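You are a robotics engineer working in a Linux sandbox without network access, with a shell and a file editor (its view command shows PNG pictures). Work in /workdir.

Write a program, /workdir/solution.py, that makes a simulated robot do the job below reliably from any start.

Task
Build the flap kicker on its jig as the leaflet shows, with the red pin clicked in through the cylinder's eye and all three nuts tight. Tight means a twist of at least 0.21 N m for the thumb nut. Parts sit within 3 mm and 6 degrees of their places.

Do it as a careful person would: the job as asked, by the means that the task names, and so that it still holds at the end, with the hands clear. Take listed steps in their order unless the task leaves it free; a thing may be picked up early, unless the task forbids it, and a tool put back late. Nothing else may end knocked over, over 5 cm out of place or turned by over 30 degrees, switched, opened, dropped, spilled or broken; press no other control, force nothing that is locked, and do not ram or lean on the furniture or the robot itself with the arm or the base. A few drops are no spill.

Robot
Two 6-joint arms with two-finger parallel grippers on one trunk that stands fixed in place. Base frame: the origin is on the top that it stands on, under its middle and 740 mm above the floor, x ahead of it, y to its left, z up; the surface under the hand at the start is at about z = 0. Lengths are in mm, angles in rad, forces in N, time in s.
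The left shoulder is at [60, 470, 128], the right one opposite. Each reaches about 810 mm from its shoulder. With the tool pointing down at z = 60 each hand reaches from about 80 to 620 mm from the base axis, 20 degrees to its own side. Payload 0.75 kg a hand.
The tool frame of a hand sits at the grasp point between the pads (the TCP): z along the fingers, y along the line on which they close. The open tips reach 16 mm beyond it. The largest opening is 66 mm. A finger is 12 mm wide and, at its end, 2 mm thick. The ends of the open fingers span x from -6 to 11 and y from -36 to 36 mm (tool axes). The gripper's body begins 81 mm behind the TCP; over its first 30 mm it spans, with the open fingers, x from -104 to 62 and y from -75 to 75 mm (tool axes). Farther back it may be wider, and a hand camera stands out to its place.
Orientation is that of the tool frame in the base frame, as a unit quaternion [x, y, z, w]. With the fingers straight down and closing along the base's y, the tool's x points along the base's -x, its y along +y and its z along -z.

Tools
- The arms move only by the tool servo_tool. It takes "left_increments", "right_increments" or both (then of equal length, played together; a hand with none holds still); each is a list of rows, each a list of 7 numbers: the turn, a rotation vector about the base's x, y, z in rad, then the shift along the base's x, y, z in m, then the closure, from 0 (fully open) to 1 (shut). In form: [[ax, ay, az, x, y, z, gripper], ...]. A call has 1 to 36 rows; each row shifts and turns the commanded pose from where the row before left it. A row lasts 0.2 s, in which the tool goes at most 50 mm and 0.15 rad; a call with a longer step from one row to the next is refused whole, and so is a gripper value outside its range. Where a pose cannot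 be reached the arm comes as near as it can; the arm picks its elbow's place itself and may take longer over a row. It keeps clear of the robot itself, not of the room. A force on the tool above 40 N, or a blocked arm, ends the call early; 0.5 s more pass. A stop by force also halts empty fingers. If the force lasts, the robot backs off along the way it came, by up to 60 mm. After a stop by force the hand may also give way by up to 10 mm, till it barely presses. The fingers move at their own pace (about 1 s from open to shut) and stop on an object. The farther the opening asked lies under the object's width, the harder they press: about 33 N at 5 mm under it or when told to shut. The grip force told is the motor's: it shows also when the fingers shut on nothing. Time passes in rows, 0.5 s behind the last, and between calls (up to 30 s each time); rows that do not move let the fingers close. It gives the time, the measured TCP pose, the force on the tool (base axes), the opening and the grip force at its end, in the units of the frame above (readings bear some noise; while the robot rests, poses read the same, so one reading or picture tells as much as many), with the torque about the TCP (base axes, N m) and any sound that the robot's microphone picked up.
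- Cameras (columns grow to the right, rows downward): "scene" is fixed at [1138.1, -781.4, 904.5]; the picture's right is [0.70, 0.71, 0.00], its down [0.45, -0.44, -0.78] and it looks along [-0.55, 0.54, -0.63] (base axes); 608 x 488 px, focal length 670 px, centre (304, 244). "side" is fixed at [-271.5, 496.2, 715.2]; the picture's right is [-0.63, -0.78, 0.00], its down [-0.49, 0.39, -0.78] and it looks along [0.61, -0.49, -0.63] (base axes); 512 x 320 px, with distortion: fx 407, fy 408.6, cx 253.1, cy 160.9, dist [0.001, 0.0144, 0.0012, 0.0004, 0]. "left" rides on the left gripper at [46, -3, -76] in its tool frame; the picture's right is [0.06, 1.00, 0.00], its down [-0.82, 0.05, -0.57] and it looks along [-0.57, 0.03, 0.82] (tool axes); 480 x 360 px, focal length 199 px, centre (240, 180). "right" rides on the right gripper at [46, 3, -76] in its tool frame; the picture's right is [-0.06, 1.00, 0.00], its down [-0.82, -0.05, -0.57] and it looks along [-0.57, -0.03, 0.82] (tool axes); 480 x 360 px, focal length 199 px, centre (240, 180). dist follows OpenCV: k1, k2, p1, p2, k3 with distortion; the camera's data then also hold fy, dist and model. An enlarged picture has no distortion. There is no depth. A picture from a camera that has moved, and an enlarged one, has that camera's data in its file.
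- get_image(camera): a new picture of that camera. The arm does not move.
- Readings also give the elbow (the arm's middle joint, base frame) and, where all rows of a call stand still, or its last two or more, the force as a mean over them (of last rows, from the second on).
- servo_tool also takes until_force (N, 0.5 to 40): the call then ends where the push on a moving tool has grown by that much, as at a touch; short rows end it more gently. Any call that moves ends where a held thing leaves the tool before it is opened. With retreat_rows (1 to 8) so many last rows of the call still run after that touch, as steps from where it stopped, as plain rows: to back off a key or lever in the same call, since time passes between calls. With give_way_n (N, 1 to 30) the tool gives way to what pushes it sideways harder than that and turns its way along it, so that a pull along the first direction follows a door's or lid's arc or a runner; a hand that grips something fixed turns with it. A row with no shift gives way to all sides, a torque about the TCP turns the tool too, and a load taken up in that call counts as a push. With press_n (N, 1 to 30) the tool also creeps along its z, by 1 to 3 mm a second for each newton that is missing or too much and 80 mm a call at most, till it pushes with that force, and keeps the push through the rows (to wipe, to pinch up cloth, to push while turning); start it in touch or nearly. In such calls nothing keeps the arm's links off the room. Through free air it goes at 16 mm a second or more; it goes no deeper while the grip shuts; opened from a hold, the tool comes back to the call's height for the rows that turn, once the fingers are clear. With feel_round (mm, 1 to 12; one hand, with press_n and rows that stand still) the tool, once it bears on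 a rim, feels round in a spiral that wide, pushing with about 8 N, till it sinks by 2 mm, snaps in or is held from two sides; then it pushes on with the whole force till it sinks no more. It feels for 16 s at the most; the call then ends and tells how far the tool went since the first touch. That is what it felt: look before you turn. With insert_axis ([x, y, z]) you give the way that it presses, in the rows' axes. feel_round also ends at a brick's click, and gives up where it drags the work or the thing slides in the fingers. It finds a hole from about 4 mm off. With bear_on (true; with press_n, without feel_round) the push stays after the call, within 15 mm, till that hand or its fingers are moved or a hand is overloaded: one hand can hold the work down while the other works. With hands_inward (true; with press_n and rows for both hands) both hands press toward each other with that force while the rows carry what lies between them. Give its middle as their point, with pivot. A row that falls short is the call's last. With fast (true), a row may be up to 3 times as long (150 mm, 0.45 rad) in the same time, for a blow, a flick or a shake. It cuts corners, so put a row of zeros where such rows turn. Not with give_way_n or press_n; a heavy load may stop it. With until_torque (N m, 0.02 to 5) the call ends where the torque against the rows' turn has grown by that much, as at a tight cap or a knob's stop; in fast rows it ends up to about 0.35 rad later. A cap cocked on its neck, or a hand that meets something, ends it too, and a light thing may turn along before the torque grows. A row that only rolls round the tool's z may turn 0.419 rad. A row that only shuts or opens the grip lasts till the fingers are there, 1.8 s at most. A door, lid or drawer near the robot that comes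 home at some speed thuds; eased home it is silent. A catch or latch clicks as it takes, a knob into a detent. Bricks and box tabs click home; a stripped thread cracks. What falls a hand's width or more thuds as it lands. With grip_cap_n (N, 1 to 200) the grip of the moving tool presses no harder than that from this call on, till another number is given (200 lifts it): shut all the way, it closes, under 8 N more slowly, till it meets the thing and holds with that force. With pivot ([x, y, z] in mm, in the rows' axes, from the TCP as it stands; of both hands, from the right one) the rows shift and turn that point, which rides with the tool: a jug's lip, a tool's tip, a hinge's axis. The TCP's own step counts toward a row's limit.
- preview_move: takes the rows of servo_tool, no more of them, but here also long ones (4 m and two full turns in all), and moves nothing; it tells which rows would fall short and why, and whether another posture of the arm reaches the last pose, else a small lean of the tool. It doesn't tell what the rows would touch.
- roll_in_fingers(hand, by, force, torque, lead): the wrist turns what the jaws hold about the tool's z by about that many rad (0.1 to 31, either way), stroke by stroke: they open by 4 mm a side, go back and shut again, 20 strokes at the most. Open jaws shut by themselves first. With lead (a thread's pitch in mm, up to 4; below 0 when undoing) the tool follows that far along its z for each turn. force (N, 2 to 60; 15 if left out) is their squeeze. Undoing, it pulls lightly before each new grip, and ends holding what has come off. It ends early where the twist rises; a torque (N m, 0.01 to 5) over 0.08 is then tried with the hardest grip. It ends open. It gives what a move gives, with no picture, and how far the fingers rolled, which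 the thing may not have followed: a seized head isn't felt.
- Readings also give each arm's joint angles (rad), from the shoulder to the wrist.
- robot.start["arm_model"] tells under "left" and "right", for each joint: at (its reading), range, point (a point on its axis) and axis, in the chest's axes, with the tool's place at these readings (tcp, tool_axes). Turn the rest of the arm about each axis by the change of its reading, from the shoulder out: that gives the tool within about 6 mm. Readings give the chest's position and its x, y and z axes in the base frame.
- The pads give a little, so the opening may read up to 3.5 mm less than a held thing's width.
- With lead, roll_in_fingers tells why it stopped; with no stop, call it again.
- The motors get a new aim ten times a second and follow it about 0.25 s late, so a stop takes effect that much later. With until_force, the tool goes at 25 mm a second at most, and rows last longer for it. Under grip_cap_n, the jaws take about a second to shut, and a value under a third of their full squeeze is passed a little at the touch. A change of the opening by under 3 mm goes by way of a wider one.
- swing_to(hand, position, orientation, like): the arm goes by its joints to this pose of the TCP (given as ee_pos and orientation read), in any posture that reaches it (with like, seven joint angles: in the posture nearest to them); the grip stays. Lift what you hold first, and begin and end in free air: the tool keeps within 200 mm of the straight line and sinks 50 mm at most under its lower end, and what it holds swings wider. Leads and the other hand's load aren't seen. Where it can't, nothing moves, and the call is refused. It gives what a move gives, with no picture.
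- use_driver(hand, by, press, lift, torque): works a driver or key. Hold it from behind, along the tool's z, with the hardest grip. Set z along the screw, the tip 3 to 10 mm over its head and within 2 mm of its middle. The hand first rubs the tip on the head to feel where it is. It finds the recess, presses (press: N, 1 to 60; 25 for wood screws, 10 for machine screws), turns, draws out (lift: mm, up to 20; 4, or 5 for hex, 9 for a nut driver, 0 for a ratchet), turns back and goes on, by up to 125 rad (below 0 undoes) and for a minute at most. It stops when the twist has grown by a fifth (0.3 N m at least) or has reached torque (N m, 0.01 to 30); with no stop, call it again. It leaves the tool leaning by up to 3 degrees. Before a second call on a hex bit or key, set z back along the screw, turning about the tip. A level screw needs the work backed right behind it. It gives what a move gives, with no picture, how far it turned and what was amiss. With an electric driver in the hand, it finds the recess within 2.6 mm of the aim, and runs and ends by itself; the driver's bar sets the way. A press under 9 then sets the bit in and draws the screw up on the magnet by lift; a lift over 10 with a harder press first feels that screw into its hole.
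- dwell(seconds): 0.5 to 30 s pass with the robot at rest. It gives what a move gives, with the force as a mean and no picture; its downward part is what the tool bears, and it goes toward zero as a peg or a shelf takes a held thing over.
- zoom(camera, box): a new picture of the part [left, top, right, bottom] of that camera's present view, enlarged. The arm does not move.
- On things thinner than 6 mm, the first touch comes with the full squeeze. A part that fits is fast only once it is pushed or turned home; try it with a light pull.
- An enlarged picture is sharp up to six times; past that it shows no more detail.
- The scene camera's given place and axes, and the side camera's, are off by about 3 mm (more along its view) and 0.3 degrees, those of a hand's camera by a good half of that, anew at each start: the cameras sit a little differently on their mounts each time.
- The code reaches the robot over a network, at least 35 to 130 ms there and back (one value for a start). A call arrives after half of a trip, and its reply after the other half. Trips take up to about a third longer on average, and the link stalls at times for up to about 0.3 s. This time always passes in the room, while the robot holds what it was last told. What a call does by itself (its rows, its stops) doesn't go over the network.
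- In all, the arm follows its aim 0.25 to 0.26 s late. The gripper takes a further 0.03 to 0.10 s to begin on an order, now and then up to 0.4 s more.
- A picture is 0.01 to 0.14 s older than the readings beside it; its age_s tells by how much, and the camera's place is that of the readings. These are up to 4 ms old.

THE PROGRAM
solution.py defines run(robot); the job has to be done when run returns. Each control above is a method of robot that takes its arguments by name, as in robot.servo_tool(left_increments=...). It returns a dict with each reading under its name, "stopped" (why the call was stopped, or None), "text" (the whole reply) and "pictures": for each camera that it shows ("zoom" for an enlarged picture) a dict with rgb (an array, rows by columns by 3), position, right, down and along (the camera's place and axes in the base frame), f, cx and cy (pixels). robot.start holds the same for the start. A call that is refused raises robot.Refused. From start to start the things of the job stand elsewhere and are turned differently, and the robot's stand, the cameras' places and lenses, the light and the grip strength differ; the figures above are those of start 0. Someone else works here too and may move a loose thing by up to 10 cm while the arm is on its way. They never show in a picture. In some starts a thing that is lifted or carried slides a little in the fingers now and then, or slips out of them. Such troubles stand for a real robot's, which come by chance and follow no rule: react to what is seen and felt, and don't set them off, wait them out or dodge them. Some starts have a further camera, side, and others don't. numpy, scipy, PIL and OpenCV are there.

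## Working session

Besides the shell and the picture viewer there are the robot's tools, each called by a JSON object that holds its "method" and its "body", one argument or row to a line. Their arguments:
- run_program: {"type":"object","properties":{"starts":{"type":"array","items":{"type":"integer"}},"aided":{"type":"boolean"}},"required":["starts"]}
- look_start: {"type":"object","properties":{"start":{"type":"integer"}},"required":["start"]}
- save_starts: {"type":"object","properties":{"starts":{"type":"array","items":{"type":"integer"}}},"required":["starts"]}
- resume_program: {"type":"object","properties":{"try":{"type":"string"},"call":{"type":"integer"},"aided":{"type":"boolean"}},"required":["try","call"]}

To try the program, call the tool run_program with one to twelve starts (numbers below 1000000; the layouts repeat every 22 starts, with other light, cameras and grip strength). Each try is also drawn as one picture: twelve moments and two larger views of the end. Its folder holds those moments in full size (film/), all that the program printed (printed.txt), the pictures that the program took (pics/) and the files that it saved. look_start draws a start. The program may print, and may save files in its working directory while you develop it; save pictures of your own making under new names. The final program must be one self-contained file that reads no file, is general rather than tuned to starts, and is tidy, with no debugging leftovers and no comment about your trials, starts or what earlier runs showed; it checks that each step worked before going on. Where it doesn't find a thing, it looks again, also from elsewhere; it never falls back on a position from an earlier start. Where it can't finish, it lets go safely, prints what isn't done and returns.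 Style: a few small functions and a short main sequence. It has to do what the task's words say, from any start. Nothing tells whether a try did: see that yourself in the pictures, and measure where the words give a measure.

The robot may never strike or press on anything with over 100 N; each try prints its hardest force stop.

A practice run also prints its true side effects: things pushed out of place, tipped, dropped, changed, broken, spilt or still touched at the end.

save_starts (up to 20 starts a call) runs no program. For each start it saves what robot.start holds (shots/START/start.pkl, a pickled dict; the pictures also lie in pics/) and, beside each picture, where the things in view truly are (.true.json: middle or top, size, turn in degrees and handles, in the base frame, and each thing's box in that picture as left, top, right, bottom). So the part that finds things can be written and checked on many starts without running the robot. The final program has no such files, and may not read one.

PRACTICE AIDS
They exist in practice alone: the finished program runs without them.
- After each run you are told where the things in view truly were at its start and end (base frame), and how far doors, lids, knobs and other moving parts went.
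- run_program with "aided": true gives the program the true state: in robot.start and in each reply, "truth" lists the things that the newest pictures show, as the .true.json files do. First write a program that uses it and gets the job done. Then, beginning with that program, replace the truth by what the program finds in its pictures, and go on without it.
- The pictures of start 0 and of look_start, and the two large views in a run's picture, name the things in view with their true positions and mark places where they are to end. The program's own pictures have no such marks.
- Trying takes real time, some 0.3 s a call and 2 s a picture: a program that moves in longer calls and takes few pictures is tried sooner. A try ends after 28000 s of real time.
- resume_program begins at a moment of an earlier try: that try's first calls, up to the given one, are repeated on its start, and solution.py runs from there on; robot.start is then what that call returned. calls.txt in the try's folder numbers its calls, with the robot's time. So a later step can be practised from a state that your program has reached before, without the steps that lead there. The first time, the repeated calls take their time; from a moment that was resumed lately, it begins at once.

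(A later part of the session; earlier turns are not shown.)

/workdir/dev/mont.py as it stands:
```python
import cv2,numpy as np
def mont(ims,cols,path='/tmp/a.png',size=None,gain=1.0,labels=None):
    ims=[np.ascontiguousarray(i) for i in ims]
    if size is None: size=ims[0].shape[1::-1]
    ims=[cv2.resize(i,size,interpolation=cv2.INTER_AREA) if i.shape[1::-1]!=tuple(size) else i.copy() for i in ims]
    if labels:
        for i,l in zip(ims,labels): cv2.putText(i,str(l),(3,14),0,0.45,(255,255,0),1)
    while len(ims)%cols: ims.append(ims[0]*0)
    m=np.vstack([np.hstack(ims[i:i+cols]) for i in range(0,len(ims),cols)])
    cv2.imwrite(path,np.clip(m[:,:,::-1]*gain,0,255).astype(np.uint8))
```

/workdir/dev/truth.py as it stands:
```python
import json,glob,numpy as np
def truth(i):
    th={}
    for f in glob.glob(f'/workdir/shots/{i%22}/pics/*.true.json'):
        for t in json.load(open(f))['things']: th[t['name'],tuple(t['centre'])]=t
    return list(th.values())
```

```bash
cd /workdir; cat src/40_*.py src/50_*.py src/60_*.py
```

```text
# ---------------------------------------------------------------- vision

VIEW_SIZE = np.array([480, 360])


def camera_place(shot):
    T = shift(*shot["position"])
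    T[:3, :3] = Rotation.from_matrix(np.transpose([shot["right"], shot["down"], shot["along"]])).as_matrix()
    return T


def sample(image, pixels):
    pixels = np.clip(pixels - 0.5, -9, 9999).astype(np.float32)
    return cv2.remap(image, pixels[..., 0], pixels[..., 1], cv2.INTER_LINEAR, borderMode=cv2.BORDER_REPLICATE)


class Picture:
    """A picture from a hand camera, with the camera's place and what may block its view."""

    def __init__(self, arm, shot):
        self.arm, self.q, self.gripper = arm, arm.q, gripper_shape(arm.opening)
        self.f, self.centre = shot["f"], np.array([shot["cx"], shot["cy"]])
        self.size = np.array(shot["rgb"].shape[1::-1])
        self.rgb = cv2.GaussianBlur(shot["rgb"].astype(np.float32), (0, 0), 0.7)
        self.tone = 16 * np.sqrt(self.rgb)

    @property
    def tool(self):
        return self.arm.tool(self.q)

    @property
    def place(self):
        return self.tool @ self.arm.mount

    def project(self, points):
        """The pixels and depths of points."""
        seen = carry(inv(self.place), points)
        return self.centre + self.f * seen[..., :2] / np.maximum(seen[..., 2:], 1), seen[..., 2]

    def shows(self, points, blockers):
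        pixels, depth = self.project(points)
        shown = np.all((pixels > 3) & (pixels < self.size - 3), -1) & (depth > 20)
        for shape, T in blockers:
            back = inv(T)
            shown[shown] = ~shape.hides(carry(back, points[shown]), carry(back, self.place[:3, 3]), 0.5)
        return shown


def snap(arm, points=None, margin=0.0):
    """A picture from the hand's camera, enlarged to these points and a margin around them."""
    if points is None:
        return Picture(arm, arm.robot.get_image(camera=arm.name)["pictures"][arm.name])
    lens = arm.robot.start["pictures"][arm.name]
    seen = carry(inv(arm.tool() @ arm.mount), points)
    scale = lens["f"] / np.maximum(seen[:, 2:], 20)
    pixels = seen[:, :2] * scale + (lens["cx"], lens["cy"])
    low, high = (np.clip(p, 0, VIEW_SIZE) for p in ((pixels - margin * scale).min(0), (pixels + margin * scale).max(0)))
    size = np.ceil(np.clip(((high - low) / VIEW_SIZE).max(), 1 / 6, 0.99) * 120) * VIEW_SIZE / 120
    corner = np.clip((low + high - size) / 2, 0, VIEW_SIZE - size).round()
    box = [int(v) for v in (*corner, *corner + size)]
    return Picture(arm, arm.robot.zoom(camera=arm.name, box=box)["pictures"]["zoom"])


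def find_edges(picture, pixels, normals, reach):
    """How far along each normal the clearest edge within reach lies, and how strong it is."""
    steps = np.arange(-np.ceil(reach) - 1, np.ceil(reach) + 1.1, 0.5)
    lines = pixels[:, None] + steps[:, None] * normals[:, None]
    along = (normals[:, ::-1] * [1, -1])[:, None]
    profile = sum(sample(picture.tone, lines + k * along) for k in (-1.2, 0, 1.2)) / 3
    slope = norm(profile[:, 2:] - profile[:, :-2], axis=-1) / np.sqrt(3)
    a, b, c, steps = slope[:, :-2], slope[:, 1:-1], slope[:, 2:], steps[2:-2]
    peaks = b * ((b >= a) & (b > c))
    best = np.argmax(np.sqrt(peaks) * np.exp(-0.5 * (steps / reach) ** 2), 1)
    a, b, c, peaks = (v[np.arange(len(pixels)), best] for v in (a, b, c, peaks))
    return steps[best] + 0.25 * np.clip((a - c) / np.minimum(a - 2 * b + c, -1e-6), -2, 2), peaks


def fit(shape, T, picture, spread, reaches, blockers=(), about=None):
    """Moves a shape until its edges lie on those in the picture.

    spread tells how far the pose may be off (three turns and three shifts, in the frame about);
    reaches are the distances at which edges are sought, round by round.
    Gives the pose, the share of the edges that were found, and the information gained.
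    """
    about = T if about is None else about
    start, total, prior = T, np.zeros(6), np.diag(1 / np.square(spread))
    edges = shape.seen_from(carry(inv(T), picture.place[:3, 3]))
    edges = edges[picture.shows(carry(T, edges[:, :3]), blockers)]
    if len(edges) < 12:
        return T, 0.0, 0 * prior
    for reach in reaches:
        points = carry(T, edges[:, :3])
        pixels, depth = picture.project(points)
        tangents = picture.project(points + 0.1 * edges[:, 3:] @ T[:3, :3].T)[0] - pixels
        normals = tangents[:, ::-1] * [1, -1] / (norm(tangents, axis=1, keepdims=True) + 1e-9)
        reach = max(1.8, reach * picture.f / np.median(depth))
        gaps, strength = find_edges(picture, pixels, normals, reach)
        pull = np.c_[normals * picture.f, -np.sum(normals * (pixels - picture.centre), 1)] / depth[:, None]
        pull = pull @ picture.place[:3, :3].T @ about[:3, :3]
        J = np.c_[np.cross(carry(inv(about), points), pull), pull]
        trust, step = np.clip(strength / 3 - 0.4, 0, 1), np.zeros(6)
        for _ in range(6):
            miss = (gaps - J @ step) / (reach / 2.5)
            weight = trust / (1 + miss ** 2) ** 2 / reach ** 2
            information = J.T @ (weight[:, None] * J)
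            step = np.linalg.solve(information + prior, J.T @ (weight * gaps) - prior @ total)
        total += step
        T = about @ to_pose(total) @ inv(about) @ start
    return T, np.mean(trust * (abs(miss) < 1.8)), information


COLOURS = {
    "blue": lambda r, g, b: b > 1.7 * r + 0.1,
    "red": lambda r, g, b: r > 1.9 * g + 0.1,
    "gold": lambda r, g, b: (r > 1.5 * b + 0.05) & (r < 1.9 * g),
    "dark": lambda r, g, b: r + g + b < 1.7,
    "grey": lambda r, g, b: (r + g + b > 1.7) & (r < 1.3 * b) & (b < 1.3 * r),
}


def free_view(picture):
    """Weights for the pixels that fade out toward the picture's border and the gripper's fingers."""
    free = np.pad(np.ones(picture.size[::-1] - 2, np.uint8), 1)
    for solid in picture.gripper.solids:
        pixels = picture.project(carry(picture.tool, solid))[0]
        cv2.fillConvexPoly(free, cv2.convexHull(np.clip(pixels, -3e4, 3e4).astype(np.int32)), 0)
    return np.clip((cv2.distanceTransform(free, cv2.DIST_L2, 3) - 4) / 25, 0, 1)


class TopView:
    """Pictures merged into views from straight above, one for each height that is asked for."""
    DIRECTIONS = 12

    def __init__(self, pictures, low, high, cell=1.5):
        self.cell, self.layers = cell, {}
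        self.pictures = [(picture, free_view(picture)) for picture in pictures]
        self.xy = np.stack(np.meshgrid(*(np.arange(a, b, cell) for a, b in zip(low, high)), indexing="ij"), -1)

    def layer(self, z):
        """For this height: in percent, where edges of each direction run and where each colour shows."""
        if z not in self.layers:
            sums = np.zeros(self.xy.shape[:2] + (6,), np.float32)
            for picture, free in self.pictures:
                self.merge(picture, free, z, sums)
            cos, sin, *colour, seen = np.moveaxis(sums / (sums[..., 5:] + 1e-4), -1, 0)
            layer = {name: test(*colour) & (seen > 0.5) for name, test in COLOURS.items()}
            for k, angle in enumerate(np.arange(self.DIRECTIONS) * 2 * np.pi / self.DIRECTIONS):
                layer[k] = cos * np.cos(angle) + sin * np.sin(angle)
            self.layers[z] = {name: (100 * field).astype(np.int8) for name, field in layer.items()}
        return self.layers[z]

    def merge(self, picture, free, z, sums):
        coarse = self.xy[::8, ::8]
        cells = 8 * np.argwhere(sample(free, picture.project(np.insert(coarse, 2, z, -1))[0]) > 0)
        if not len(cells):
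            return
        window = tuple(slice(max(0, a - 8), b + 8) for a, b in zip(cells.min(0), cells.max(0)))
        points = np.insert(self.xy[window], 2, z, -1)
        pixels, depth = picture.project(points)
        rays = picture.place[:3, 3] - points
        weight = sample(free, pixels) * (depth > 20) * (rays[..., Z] / norm(rays, axis=-1)) ** 6
        tone = sample(picture.tone, pixels)
        dx, dy = cv2.Sobel(tone, -1, 0, 1) / 8, cv2.Sobel(tone, -1, 1, 0) / 8
        xx, yy, xy = ((a * b) @ np.full(3, 1 / 3, np.float32) for a, b in ((dx, dx), (dy, dy), (dx, dy)))
        edges = np.dstack([yy - xx, -2 * xy]) / (xx + yy + 6)[..., None]
        colour = (tone / np.percentile(picture.tone[::4, ::4], 65, axis=(0, 1))) ** 2
        sums[window] += np.dstack([edges, colour, np.ones(weight.shape)]) * weight[..., None]

    def agreement(self, names, points):
        """For each place of the view, the mean of these layers at these points around it."""
        total = np.zeros(self.xy.shape[:2], np.int16)
        h, w = total.shape
        for name, (i, j), z in zip(names, (points[:, :2] / self.cell).round().astype(int), points[:, Z]):
            total[max(0, -i):h - max(0, i), max(0, -j):w - max(0, j)] += \
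                self.layer(3 * round(z / 3))[name][max(0, i):h - max(0, -i), max(0, j):w - max(0, -j)]
        return total / np.float32(100 * max(1, len(points)))

    def free(self, things, margin=3):
        """Where none of these shapes stands."""
        taken = np.zeros(self.xy.shape[:2], np.uint8)
        for shape, T in things:
            for solid in shape.solids:
                cells = (carry(T, solid)[:, :2] - self.xy[0, 0]) / self.cell
                cv2.fillConvexPoly(taken, cv2.convexHull(cells[:, ::-1].round().astype(np.int32)), 1)
        return cv2.dilate(taken, np.ones((2 * margin + 1,) * 2)) == 0

    def search(self, shape, rest, yaws, allowed):
        """The best score and the pose of a shape that rests so and is turned by one of the yaws."""
        eye = carry(inv(rest), (0, 0, 1e4))
        edges = shape.seen_from(eye)
        up = rest[Z, :3]
        edges = edges[~shape.hides(edges[:, :3] + 6.5 * up, eye, 0.7) & (abs(edges[:, 3:] @ up) < 0.8)]
        edges = edges[::len(edges) // 200 + 1]
        shown = ~shape.hides(shape.spots, eye)
        colours, spots = np.array(shape.colours)[shown], shape.spots[shown]
        poses = turn(Z, np.array(yaws) * DEGREE) @ rest
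        best, which = np.full(self.xy.shape[:2], -1.0), np.zeros(self.xy.shape[:2], int)
        for k, T in enumerate(poses):
            x, y, _ = (edges[:, 3:] @ T[:3, :3].T).T
            directions = (np.arctan2(y, x) / np.pi * self.DIRECTIONS).round().astype(int) % self.DIRECTIONS
            score = self.agreement(directions, carry(T, edges[:, :3])) + 0.5 * self.agreement(colours, carry(T, spots))
            which[score > best] = k
            best = np.maximum(best, score)
        cell = np.unravel_index(np.where(allowed, best, -1).argmax(), best.shape)
        return best[cell], shift(*self.xy[cell]) @ poses[which[cell]]


# ---------------------------------------------------------------- keeping clear

def skin(solid, pitch):
    """Points on the surface of a solid that is given as two rings of corners, one above the other."""
    low, high = np.split(np.array(solid, float), 2)
    rings = np.linspace(low, high, int(norm(high - low, axis=1).max() / pitch) + 2)
    return np.vstack([np.linspace(a, b, int(norm(b - a) / pitch) + 2)[1:]
                      for ring in rings for a, b in zip(ring, np.roll(ring, -1, 0))])


def box_skin(x0, x1, y, z0, z1, pitch=16):
    corners = rectangle(x0, x1, -y, y)
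    return skin(np.r_[at_height(corners, z0), at_height(corners, z1)], pitch)


HAND_BODY = np.vstack([box_skin(-28, 28, 82, -105, -68), box_skin(28, 68, 28, -100, -66),
                       box_skin(-118, -28, 33, -140, -88), box_skin(-42, 42, 52, -230, -120, 40)])
ELBOW_TO_WRIST = box_skin(-40, 40, 40, 0, FOREARM, 50)
DICE = np.random.default_rng(0)


def hand_points(opening):
    points = [HAND_BODY]
    for side in (1, -1):
        lower, upper = finger_corners(opening, side)
        points += [skin(lower, 6), skin(upper[:8], 12)]
    return np.vstack(points)


class Room:
    """Height maps of what stands on the table, grown by margins, and what it costs to be within each."""
    MARGINS, COSTS, CELL, HALF = (1, 4, 8, 14, 24), (1000, 4, 1.5, 0.6, 0.2), 2, 1000

    def __init__(self, placed):
        count = 2 * self.HALF // self.CELL
        height = np.full((count, count), -99, np.float32)
        for shape, T in placed:
            for solid, planes in zip(shape.solids, shape.planes):
                corners, planes = carry(T, solid), planes @ inv(T)
                (i0, j0), (i1, j1) = self.cells(corners.min(0)), self.cells(corners.max(0)) + 1
                xy = np.moveaxis(np.mgrid[i0:i1, j0:j1], 0, -1) * self.CELL - self.HALF
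                up = planes[:, Z] + 1e-7
                z = -(xy @ planes[:, :2].T + planes[:, 3]) / up
                top, bottom = z[..., up > 0].min(-1), z[..., up < 0].max(-1)
                height[i0:i1, j0:j1] = np.maximum(height[i0:i1, j0:j1], np.where(top > bottom, top, -99))
        self.maps = np.array([cv2.dilate(height, cv2.getStructuringElement(cv2.MORPH_ELLIPSE, (m | 1, m | 1))) + m
                              for m in self.MARGINS]).reshape(len(self.MARGINS), -1)

    def cells(self, points):
        return ((np.clip(points[..., :2], -self.HALF, self.HALF - 4) + self.HALF) / self.CELL + 0.5).astype(int)

    def crowding(self, points):
        """What it costs to have these points where they are; there is one cost for each set of points."""
        cells, z = self.cells(points) @ (2 * self.HALF // self.CELL, 1), points[..., Z]
        near = (z < self.maps[:, cells]).any(-1)
        return np.tensordot(self.COSTS, near, 1) + 1000 * (z < 1).any(-1)


def strain(arm, tools):
    """How awkward the arm's postures are for these tool poses; 1000 or more where it cannot reach."""
    q = arm.joints(tools)
    slack = np.minimum(q - LOWEST, HIGHEST - q)
    return (np.exp(-np.maximum(slack, 0) / 0.15).sum(-1) + 0.12 * q[..., 5] ** 2 + 0.5 * q[..., 3] ** 2
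            + 1000 * (slack < 0).any(-1))


def rate(arm, tools, room, points):
    """The cost of each tool pose: its posture, and how close these points of the hand come to anything."""
    cost = strain(arm, tools)
    for part in np.array_split(np.flatnonzero(cost < 1000), len(tools) // 300 + 1):
        elbows = arm.base @ links(arm.joints(tools[part]), arm.side)[0]
        cost[part] += room.crowding(carry(tools[part], points)) + room.crowding(carry(elbows, ELBOW_TO_WRIST))
    return cost


def travel(arm, tool, room, load=np.zeros((0, 3))):
    """Takes the hand, and the points of its load, to a pose on the lowest route that is clear."""
    goal, points = arm.joints(tool), np.vstack([hand_points(max(arm.opening, (1 - arm.closure) * FULL_OPENING)), load])

    def crowding(path):
        elbows, _, tools = (arm.base @ T for T in links(path + arm.offsets, arm.side))
        return room.crowding(carry(tools, points)) + room.crowding(carry(elbows, ELBOW_TO_WRIST))

    def route(height, detour=None):
        top = max(arm.tool()[Z, 3], tool[Z, 3]) + height
        vias = [arm.joints(shift(z=max(0, top - T[Z, 3])) @ T) for T in (arm.tool(), tool)]
        if detour is not None:
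            vias.insert(1, np.mean(vias, 0) + detour)
        knots = [arm.q, *np.clip(vias, np.minimum(LOWEST, np.minimum(arm.q, goal)), HIGHEST), goal]
        path = np.vstack([np.linspace(a, b, int(abs(b - a).max() / 0.03) + 1) for a, b in zip(knots, knots[1:])])
        return crowding(path).sum() + 0.02 * len(path), knots[1:]

    heights = (-999, 0, 30, 60, 100, 150, 240)
    routes = [route(height) for height in heights]
    if min(cost for cost, _ in routes) > 1000:
        routes += [route(DICE.choice(heights), DICE.normal(0, (0.4, 0.3, 0.3, 0.3, 0.3, 0.8))) for _ in range(80)]
    arm.go(*min(routes, key=lambda pair: pair[0])[1])


def attitudes(headings, pitches, rolls=(0,)):
    """Tool attitudes: the fingers point down, tipped ahead by pitch and sideways by roll (degrees)."""
    h, p, r = np.transpose(list(itertools.product(headings, pitches, rolls))) * DEGREE
    return turn(Z, h) @ turn(Y, -p) @ turn(X, r) @ DOWN


SIGHT_LINE = np.array([-0.22, 0, 0.975])  # in the tool's frame: the middle of the camera's free view


def viewpoint(arm, target, distance, room, extra=lambda tools: 0):
    """A good tool pose for looking at a point, from straight above if it can be had."""
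    tools = attitudes(range(0, 360, 15), range(-30, 50, 10), range(-40, 41, 10))
    sight = tools[:, :3, :3] @ SIGHT_LINE
    tools[:, :3, 3] = target - distance * sight - tools[:, :3, :3] @ arm.mount[:3, 3]
    cost = strain(arm, tools) + 12 * (1 + sight[:, Z]) + 0.7 * abs(arm.joints(tools) - arm.q).max(1) + extra(tools)
    few = np.argsort(cost)[:200]
    cost = cost[few] + 3 * (rate(arm, tools[few], room, hand_points(arm.opening)) - strain(arm, tools[few]))
    if cost.min() >= 1000:
        raise Trouble(f"the {arm.name} hand cannot look at {np.round(target)}")
    return tools[few[cost.argmin()]]


# ---------------------------------------------------------------- calibration

JIG = jig_shape()
JIG_MIDDLE = np.array([55, 0, 30])
TILT, SLIDE = 0.003, 1.0  # how far a calibrated camera may be off


def find_mount(arm):
    """Finds where the camera sits on the hand from where it sees the open fingers."""
    picture = Picture(arm, arm.robot.start["pictures"][arm.name])
    fingers = gripper_shape(arm.opening)
    fingers.planes = []
    T, found, _ = fit(fingers, arm.tool(), picture, [TILT] * 3 + [3] * 3, (6, 4, 2, 1, 0.5, 0.5), about=picture.place)
    if found > 0.6:
        arm.mount = arm.first_mount = inv(T) @ picture.place


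def sight_jig(picture, span, turns):
    """Where the jig shows that the camera really stood, and how sure that is; None if it is not seen."""
    view = TopView([picture], (-span - 30, -span - 175), (span + 180, span + 175), 2 + span // 150)
    score, T = view.search(JIG, shift(), turns, norm(view.xy, axis=-1) < span)
    T, found, information = fit(JIG, T, picture, [0.05] * 3 + [15] * 3, (5, 4, 3, 2, 1.5, 1, 0.7, 0.7),
                                [(picture.gripper, picture.tool)], picture.place)
    if found < 0.45:
        return None
    doubt = inv(information + 1e-6 * np.eye(6)) + np.diag(np.square([0.0017] * 3 + [0.4] * 3))
    return picture.q, inv(T) @ picture.place, np.linalg.cholesky(inv(doubt)).T


def adjust(arm, sightings):
    """Fits the arm's base, its joints' offsets and its camera's mount to sightings of the jig."""
    spread = np.array([0.002, 0.002, 1, 500, 500, 1] + [1e-4, 0.007, 0.007, 0.05, 0.05, 0.05] + [TILT] * 3 + [0.7] * 3)

    def misses(x):
        arm.base, arm.offsets, arm.mount = to_pose(x[:6]), x[6:12], arm.first_mount @ to_pose(x[12:])
        return np.concatenate([x / spread] + [weight @ to_vector(inv(arm.tool(q) @ arm.mount) @ place)
                                              for q, place, weight in sightings])

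    guess = np.r_[to_vector(arm.base), arm.offsets, to_vector(inv(arm.first_mount) @ arm.mount)]
    result = least_squares(misses, guess, x_scale=np.minimum(spread, [0.02] * 3 + [9] * 3 + [1] * 12), loss="soft_l1", f_scale=2, max_nfev=25)
    return norm(misses(result.x)[18:].reshape(-1, 6), axis=1)


def unseen_room(arm):
    return Room([(unseen_shape(), shift()), (robot_shape(), arm.base)])


def calibrate(arm):
    """Looks at the jig from several postures to learn where it stands and how the arm errs."""
    room = unseen_room(arm)
    for aside in (0, 150, -150):
        travel(arm, viewpoint(arm, JIG_MIDDLE + (0, aside, 0), 450, room), room)
        first = sight_jig(snap(arm, JIG_MIDDLE + [(0, aside, 0)], 300), 250, range(-40, 41, 4))
        if first:
            break
    else:
        raise Trouble("the jig is not to be seen")
    adjust(arm, [first])
    pictures, room = [], unseen_room(arm)
    for _ in range(9):
        def sameness(tools):
            seen = np.array([first[0]] + [picture.q for picture in pictures])
            return -5 * norm((arm.joints(tools)[:, None] - seen) * (3, 1.5, 1, 1, 0.5, 0.2), axis=-1).min(1)

        travel(arm, viewpoint(arm, JIG_MIDDLE, 330, room, sameness), room)
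        pictures.append(snap(arm, JIG.corners(), 10))
        sightings = [s for s in (sight_jig(picture, 40, range(-6, 7, 2)) for picture in pictures) if s]
        misses = adjust(arm, sightings or [first])
        if np.sum(misses < 5) >= 4:
            return
    raise Trouble(f"the {arm.name} arm's views of the jig do not agree")
```

```bash
cd /workdir; cat src/65_*.py src/70_*.py src/75_*.py; cat dev/load.py; cat dev/t_plan.py; cat solution.py
```

```text
# ---------------------------------------------------------------- the parts

class Kind:
    """A kind of part: how it may rest, how it is recognised, and how it may be gripped.

    The fingers close on the point middle, across the part's y axis once that is turned by across.
    """

    def __init__(self, name, shape, rests, yaw_step, least_score, middle, width, across=0, rolls=(0,), round=False):
        self.name, self.shape, self.rests, self.least_score, self.width = name, shape, rests, least_score, width
        self.yaw_step, self.round, self.middle = yaw_step, round, np.array(middle, float)
        self.opening = min(FULL_OPENING, width + 15)
        self.symmetries = turn(Z, np.arange(0, 360, 15 if round else 360) * DEGREE)
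        self.skin = np.vstack([skin(solid, 8) for solid in shape.solids])
        grips = np.array([shift(*middle) @ turn(Z, (across + flip) * DEGREE) @ turn(X, roll * DEGREE)
                          @ turn(Y, pitch * DEGREE) @ DOWN @ shift(*-PAD)
                          for flip in ((0,) if round else (0, 180)) for roll in rolls for pitch in range(-180, 180, 5)])
        hand = hand_points(self.opening)
        self.grips = np.array([grip for grip in grips if not shape.contains(carry(grip, hand), 2).any()])

    def yaws(self, rest):
        return [0] if self.round and abs(rest[Z, Z]) > 0.9 else range(0, 360, self.yaw_step)


def lying(radius, middle):
    return shift(z=radius) @ turn(Y, np.pi / 2) @ shift(z=-middle)


PLATE = Kind("top plate", plate_shape(), [shift(z=18)], 2, 1.0, (0, 0, 4.5), 57, across=90)
CYLINDER = Kind("cylinder", cylinder_shape(), [shift()], 3, 0.92, (96, 0, 14), 26, rolls=(-15, -8, 0, 8, 15))
BUSH = Kind("bush", bush_shape(), [shift()], 10, 0.95, (0, 0, 22), 34, round=True)
FINGER = Kind("flap finger", finger_shape(), [shift()], 6, 1.05, (0, -25, 13), 7.7, across=90)
PIN = Kind("pin", pin_shape(), [shift(z=9) @ turn(Y, 83 * DEGREE)], 8, 0.75, (0, 0, 10), 18, round=True)
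ROLLER = Kind("roller", tube_shape(18, 6.5, 25, "dark"), [shift()], 10, 1.0, (0, 0, 13), 36, round=True)
NUT = Kind("nut", nut_shape(), [shift()], 10, 1.15, (0, 0, 10.5), 29.4, round=True)
SLEEVE = Kind("sleeve", tube_shape(9.5, 4.5, 26, "grey"), [shift()], 10, 1.05, (0, 0, 14), 19, round=True)
KINDS = [PLATE, CYLINDER, BUSH, FINGER, PIN, ROLLER, NUT, SLEEVE]
FINGER_PLACE = (DOWELS[0] + DOWELS[1]) / 2 @ turn(Z, np.arctan2(*(DOWELS[1] - DOWELS[0])[[Y, X], 3]))


class Part:
    """One part: where it belongs, how far above that it first meets the assembly, and where it is."""

    def __init__(self, kind, place, height, entry):
        self.kind, self.goal, self.entry = kind, place @ shift(z=height), entry
        self.pose, self.fitted = None, False


def leaflet_steps():
    """The parts in the leaflet's order."""
    return [Part(BUSH, BIG_HOLE, 23, 7),
            *(Part(SLEEVE, stud, LOWER_TOP, STUD_TOP - LOWER_TOP) for stud in STUDS[:2]),
            Part(ROLLER, STUDS[2], LOWER_TOP, STUD_TOP - LOWER_TOP),
            Part(FINGER, FINGER_PLACE, LOWER_TOP, 15.7),
            Part(CYLINDER, RAM_AXIS, 29, 15),
            Part(PLATE, shift(), UPPER_TOP - 8, STUD_TOP - UPPER_TOP + 8),
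            Part(PIN, PIN_HOLE, UPPER_TOP, 46),
            *(Part(NUT, stud, UPPER_TOP, STUD_TOP - UPPER_TOP) for stud in STUDS)]


# ---------------------------------------------------------------- the bench

PARKED = np.array([0.1, -0.55, 2.0, 0, 1.6, 0])
TILES = [(120, 160), (310, 120), (500, 140), (500, 420), (290, 420)]


class Bench:
    """The two arms and all that is known to stand on the table."""

    def __init__(self, robot):
        self.arms = [Arm(robot, "right"), Arm(robot, "left")]
        self.parts, self.scenery = leaflet_steps(), []

    def things(self, without=None):
        """The shapes, with their poses, of all that stands still."""
        return [(JIG, shift()), (robot_shape(), self.arms[0].base), *self.scenery,
                *((part.kind.shape, part.pose) for part in self.parts if part.pose is not None and part is not without)]

    def room(self, without=None):
        return Room(self.things(without)) if self.scenery else unseen_room(self.arms[0])

    def park(self, arm):
        if not arm.parked:
            travel(arm, arm.tool(PARKED), self.room())
            arm.reset(PARKED)
            arm.parked = True

    def use(self, arm):
        """Gets the other arm out of this one's way."""
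        self.park(self.arms[arm is self.arms[0]])


def survey(bench, arm, offset=(0, 0)):
    """Pictures of the arm's half of the table."""
    bench.use(arm)
    pictures, room = [], bench.room()
    for x, y in np.add(TILES, offset):
        middle = carry(arm.base, (x, y * arm.side, 0))
        travel(arm, viewpoint(arm, middle, 480, room, lambda tools: 4 * abs(tools[:, Y, X])), room)
        pictures.append(snap(arm, middle + at_height(circle(180), 0)))
    return pictures


def table_view(bench, pictures):
    x, y = bench.arms[0].base[:2, 3]
    return TopView(pictures, (x - 60, y - 640), (x + 740, y + 640))


def spot_scenery(bench, view):
    """Finds the leaflet, the plate's rest and the pin block, which the hands have to keep clear of."""
    leaflet, block, plate = leaflet_shape(), block_shape(), next(part for part in bench.parts if part.kind is PLATE)
    bench.scenery.append((leaflet, view.search(leaflet, shift(), range(-25, 26), view.xy[..., X] > 190)[1]))
    spot_parts(bench, view, [plate])
    if plate.pose is not None:
        bench.scenery.append((rest_shape(), plate.pose))
    score, T = view.search(block, shift(), range(0, 90, 6), view.free(bench.things()))
    if score > 1.1:
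        bench.scenery.append((block, T))


def spot_parts(bench, view, parts):
    """Gives those of these parts a pose that show in the view."""
    for part in sorted(parts, key=lambda part: KINDS.index(part.kind)):
        kind, free = part.kind, view.free(bench.things())
        score, T = max((view.search(kind.shape, rest, kind.yaws(rest), free) for rest in kind.rests), key=lambda pair: pair[0])
        if score > kind.least_score:
            part.pose = T


def get_bearings(bench):
    """Calibrates both arms on the jig and finds everything on the table."""
    pictures = []
    for arm in bench.arms:
        find_mount(arm)
    for arm in bench.arms:
        arm.base = bench.arms[0].base
        bench.use(arm)
        calibrate(arm)
        pictures += survey(bench, arm)
    view = table_view(bench, pictures)
    spot_scenery(bench, view)
    spot_parts(bench, view, [part for part in bench.parts if part.pose is None])


# ---------------------------------------------------------------- choosing grips

STAND_OFF, HOVER = 55, 25  # how far from a grip, and how high over a part's entry, the hand stops to look
RELAY_COST = 7


def grip_costs(arm, kind, pose, room, lift, lean=90):
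    """For each grip on a part at this pose: its cost, and the part's pose as turned to suit it best."""
    poses = pose @ kind.symmetries
    tools = poses[:, None] @ kind.grips
    cost = np.full(tools.shape[:2], 1e4)
    tilt = np.arccos(np.clip(-tools[..., Z, Z], -1, 1)) / DEGREE
    some = (tilt < min(lean, 66)) & (abs(tools[..., Z, Y]) < 0.3)
    some[some] = (strain(arm, shift(z=lift) @ tools[some]) < 1000) & (strain(arm, tools[some] @ shift(z=-STAND_OFF)) < 1000)
    cost[some] = rate(arm, tools[some], room, hand_points(kind.opening)) + (tilt[some] / 28) ** 2 + 20 * tools[some][:, Z, Y] ** 2
    return cost.min(0), poses[cost.argmin(0)]


def relay_places(bench, part, room):
    """Free places on the table where a part may be set down to be taken anew."""
    kind, base = part.kind, bench.arms[0].base
    spots = carry(base, at_height(np.mgrid[100:500:20, -300:301:20].reshape(2, -1).T, 0))
    far = np.max([norm(spots - carry(base, np.multiply(SHOULDER, (1, side, 0))), axis=1) for side in (1, -1)], 0)
    spots = spots[np.argsort(far + 0.1 * norm(spots - part.goal[:3, 3], axis=1))]
    rest = kind.rests[0]
    rest = shift(*-carry(rest, kind.middle)[:2]) @ rest
    places = []
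    for yaw in kind.yaws(rest)[::max(1, 45 // kind.yaw_step)]:
        poses = np.array([shift(*spot) for spot in spots]) @ turn(Z, yaw * DEGREE) @ rest
        poses = poses[room.crowding(carry(poses, kind.skin) + (0, 0, 2)) < 0.5]
        while len(poses) and len(places) < 400:
            places.append(poses[0])
            poses = poses[norm(poses[:, :2, 3] - poses[0, :2, 3], axis=1) > 45]
    places.sort(key=lambda T: norm(spots - T[:3, 3] * (1, 1, 0), axis=1).argmin())
    return places[:12 if len(kind.yaws(rest)) == 1 else 30]


def choose_move(bench, part):
    """The arm, its grip, the part's pose to take it at, and the pose to bring it to: its goal or a relay."""
    kind, room, options = part.kind, bench.room(without=part), []
    takes = [grip_costs(arm, kind, part.pose, room, 40) for arm in bench.arms]
    fits = [grip_costs(arm, kind, part.goal, room, part.entry + HOVER, 3 if kind is NUT else 90) for arm in bench.arms]

    def consider(puts, extra, final):
        for arm, (take, poses), (put, places) in zip(bench.arms, takes, puts):
            best = (take + put).argmin()
            cost = take[best] + put[best] + extra + 0.5 * arm.parked
            options.append((cost, arm, kind.grips[best], poses[best], places[best], final))

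    consider(fits, 0, True)
    if min(option[0] for option in options) > RELAY_COST + 2:
        for place in relay_places(bench, part, room):
            there = [grip_costs(arm, kind, place, room, 40) for arm in bench.arms]
            consider(there, RELAY_COST + min((again[0] + fit[0]).min() for again, fit in zip(there, fits)), False)
    cost, *move = min(options, key=lambda option: option[0])
    if cost >= 1000:
        raise Trouble(f"no hand can bring the {kind.name} to its place")
    return move


import sys; sys.path.insert(0,'/workdir/dev')
from harness import *
import main
from main import *
from mont import mont
from truth import truth
def thaw(pics):
    for p in pics:
        if p.tone is None: p.rgb=p.rgb.astype(np.float32); p.tone=16*np.sqrt(p.rgb)
def load(run,name='survey.pkl'):
    arms,pics,sv=pickle.load(open(f'/workdir/runs/{run}/{name}','rb')); thaw(pics); return arms,pics,sv
def draw(p,items,k=1,blockers=None):
    im=cv2.resize(np.clip(p.rgb,0,255).astype(np.uint8),None,fx=k,fy=k,interpolation=cv2.INTER_CUBIC)
    for n,(shape,T) in enumerate(items):
        e=shape.seen_from(carry(inv(T),p.place[:3,3])); P=carry(T,e[:,:3]); P=P[p.shows(P,[(p.gripper,p.tool)] if blockers is None else blockers)]
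        for u in p.project(P)[0]: cv2.circle(im,(int((u[0]*k-.5)*16),int((u[1]*k-.5)*16)),10,[(255,0,0),(0,255,0),(255,255,0),(255,0,255)][n%4],-1,cv2.LINE_AA,4)
    return im
def mosaic(v,z):
    sums=np.zeros(v.xy.shape[:2]+(6,),np.float32)
    for p,f in v.pictures: v.merge(p,f,z,sums)
    m=sums/(sums[...,5:]+1e-4)
    return np.clip(m[::-1,::-1,2:5]*140,0,255).astype(np.uint8),np.clip(np.hypot(m[::-1,::-1,0],m[::-1,::-1,1])*255,0,255).astype(np.uint8)
def replay(run,hand):
    """list of (k, aims(n+1,6), q_before, q_after, reply)"""
    side=1 if hand=='left' else -1
    L=pickle.load(open(f'/workdir/runs/{run}/calls.pkl','rb')); cmd=None; out=[]; q=None
    for k,(n,kw,r,t) in enumerate(L):
        q0=q
        if hand+'_joint angles' in r:
            T=links(np.delete(r[hand+'_joint angles'],2),side)[-1]; T[:3,3]=r[hand+'_ee_pos']; q=joints_for(T,side)
        if n=='swing_to' and kw['hand']==hand:
            cmd=shift(*kw['position']); cmd[:3,:3]=Rotation.from_quat(kw['orientation']).as_matrix()
        if n=='servo_tool' and hand+'_increments' in kw and cmd is not None:
            A=[joints_for(cmd,side)]
            for row in kw[hand+'_increments']:
                cmd[:3,:3]=Rotation.from_rotvec(row[:3]).as_matrix()@cmd[:3,:3]; cmd[:3,3]+=np.array(row[3:6])*1000; A.append(joints_for(cmd,side))
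            out.append((k,np.array(A),q0,q,r))
    return out
def jig0(i):
    i%=22
    return np.array((255,-50) if i in(0,2,4,7,8,9,13,14,15,17) else (255,50) if i in (3,6,10,11,12,19) else (205,-100) if i in (1,5,16) else (255,-150))
NAMES={'cheek plate':'top plate','air cylinder':'cylinder','pivot bush':'bush','flap finger':'flap finger','lock pin':'pin','nose roller':'roller','thumb nut':'nut','spacer sleeve':'sleeve'}
def true_pose(t,i):
    c=np.array(t['centre'],float); c[:2]-=jig0(i); n=t['name']; T=shift(c[0],c[1],0)@turn(Z,t['yaw']*DEGREE)
    if n=='cheek plate': return T@turn(Z,np.pi/2)@shift(-27,0,18)
    if n=='air cylinder': return T@shift(-76.25)
    if n=='flap finger': return T@shift(0,28.4)
    if n=='lock pin': return T@turn(Z,PINYAW)@shift(15)@PIN.rests[0]
    if n=='leaflet': return T@turn(Z,np.pi/2)@shift(-96)
    return T
PINYAW=-np.pi/2
class FakeArm(Arm):
    def __init__(s,name,i):
        s.name,s.side=name,1 if name=='left' else -1; s.base=shift(*-jig0(i)); s.offsets=np.zeros(6); s.q=PARKED.copy(); s.parked=True; s.opening=66; s.closure=0
        s.mount=shift(46,-3*s.side,-76); s.mount[:3,:3]=Rotation.from_matrix(np.transpose([[0.06*s.side,1,0],[-.82,.05*s.side,-.57],[-.57,.03*s.side,.82]])).as_matrix()
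def fake_bench(i):
    b=Bench.__new__(Bench); b.arms=[FakeArm('right',i),FakeArm('left',i)]; b.parts=leaflet_steps(); b.scenery=[]
    for t in truth(i):
        T=true_pose(t,i)
        if t['name']=='leaflet': b.scenery.append((leaflet_shape(),T))
        elif t['name']=='pin block': b.scenery.append((block_shape(),T))
        elif t['name'] in NAMES:
            p=next(p for p in b.parts if p.kind.name==NAMES[t['name']] and p.pose is None); p.pose=T
            if p.kind is PLATE: b.scenery.append((rest_shape(),T))
    return b
exec(open('/workdir/dev/load.py').read())
def tilt(T): return np.arccos(np.clip(-T[2,2],-1,1))*57.3
for i in map(int,sys.argv[1:]):
    b=fake_bench(i); s=f'{i}: '; t0=time.time()
    for p in b.parts:
        s+=p.kind.name.split()[-1][:3]+' '
        for k in range(4):
            try: arm,grip,pose,place,final=choose_move(b,p)
            except Trouble as e: s+='FAIL '; p.pose=p.goal; break
            room=b.room(p); H=hand_points(p.kind.opening); c=rate(arm,np.array([pose@grip,place@grip]),room,H)
            s+=f'{arm.name[0].upper()}{tilt(pose@grip):.0f}'+(f'>{tilt(place@grip):.0f}' if abs(tilt(place@grip)-tilt(pose@grip))>1 else '')+f'({c[0]:.0f},{c[1]:.0f})'
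            for a in b.arms: a.parked=a is not arm
            p.pose=place
            if final: break
        s+=' '
    print(s,round(time.time()-t0),'s',flush=True)
import sys; sys.path.insert(0,'/workdir/dev')
from harness import *
import main
from main import *
def run(robot):
    robot=Rec(robot); t0=time.time()
    try:
        b=Arm(robot,'left'); b.reset(PARKED)
        a=Arm(robot,'right'); a.reset(a.q)
        tools=attitudes(range(0,360,15),[10]); tools[:,:3,3]=(40,-60,150)
        T=tools[strain(a,tools).argmin()]; a.go(a.joints(shift(z=40)@T),a.joints(T))
        for d,n in (((0,0,0,2,2,3),8),((3,4,0,0,0,0),9),((0,0,4,0,0,0),9)):
            d=np.array(d)/1000
            for s in [1]*n+[-1]*(n+3)+[1]*n: a.send([a.aim+s*d])
        for k in range(3): a.read(robot.dwell(seconds=2))
    except Exception: traceback.print_exc(file=sys.stdout)
    robot.save()
```

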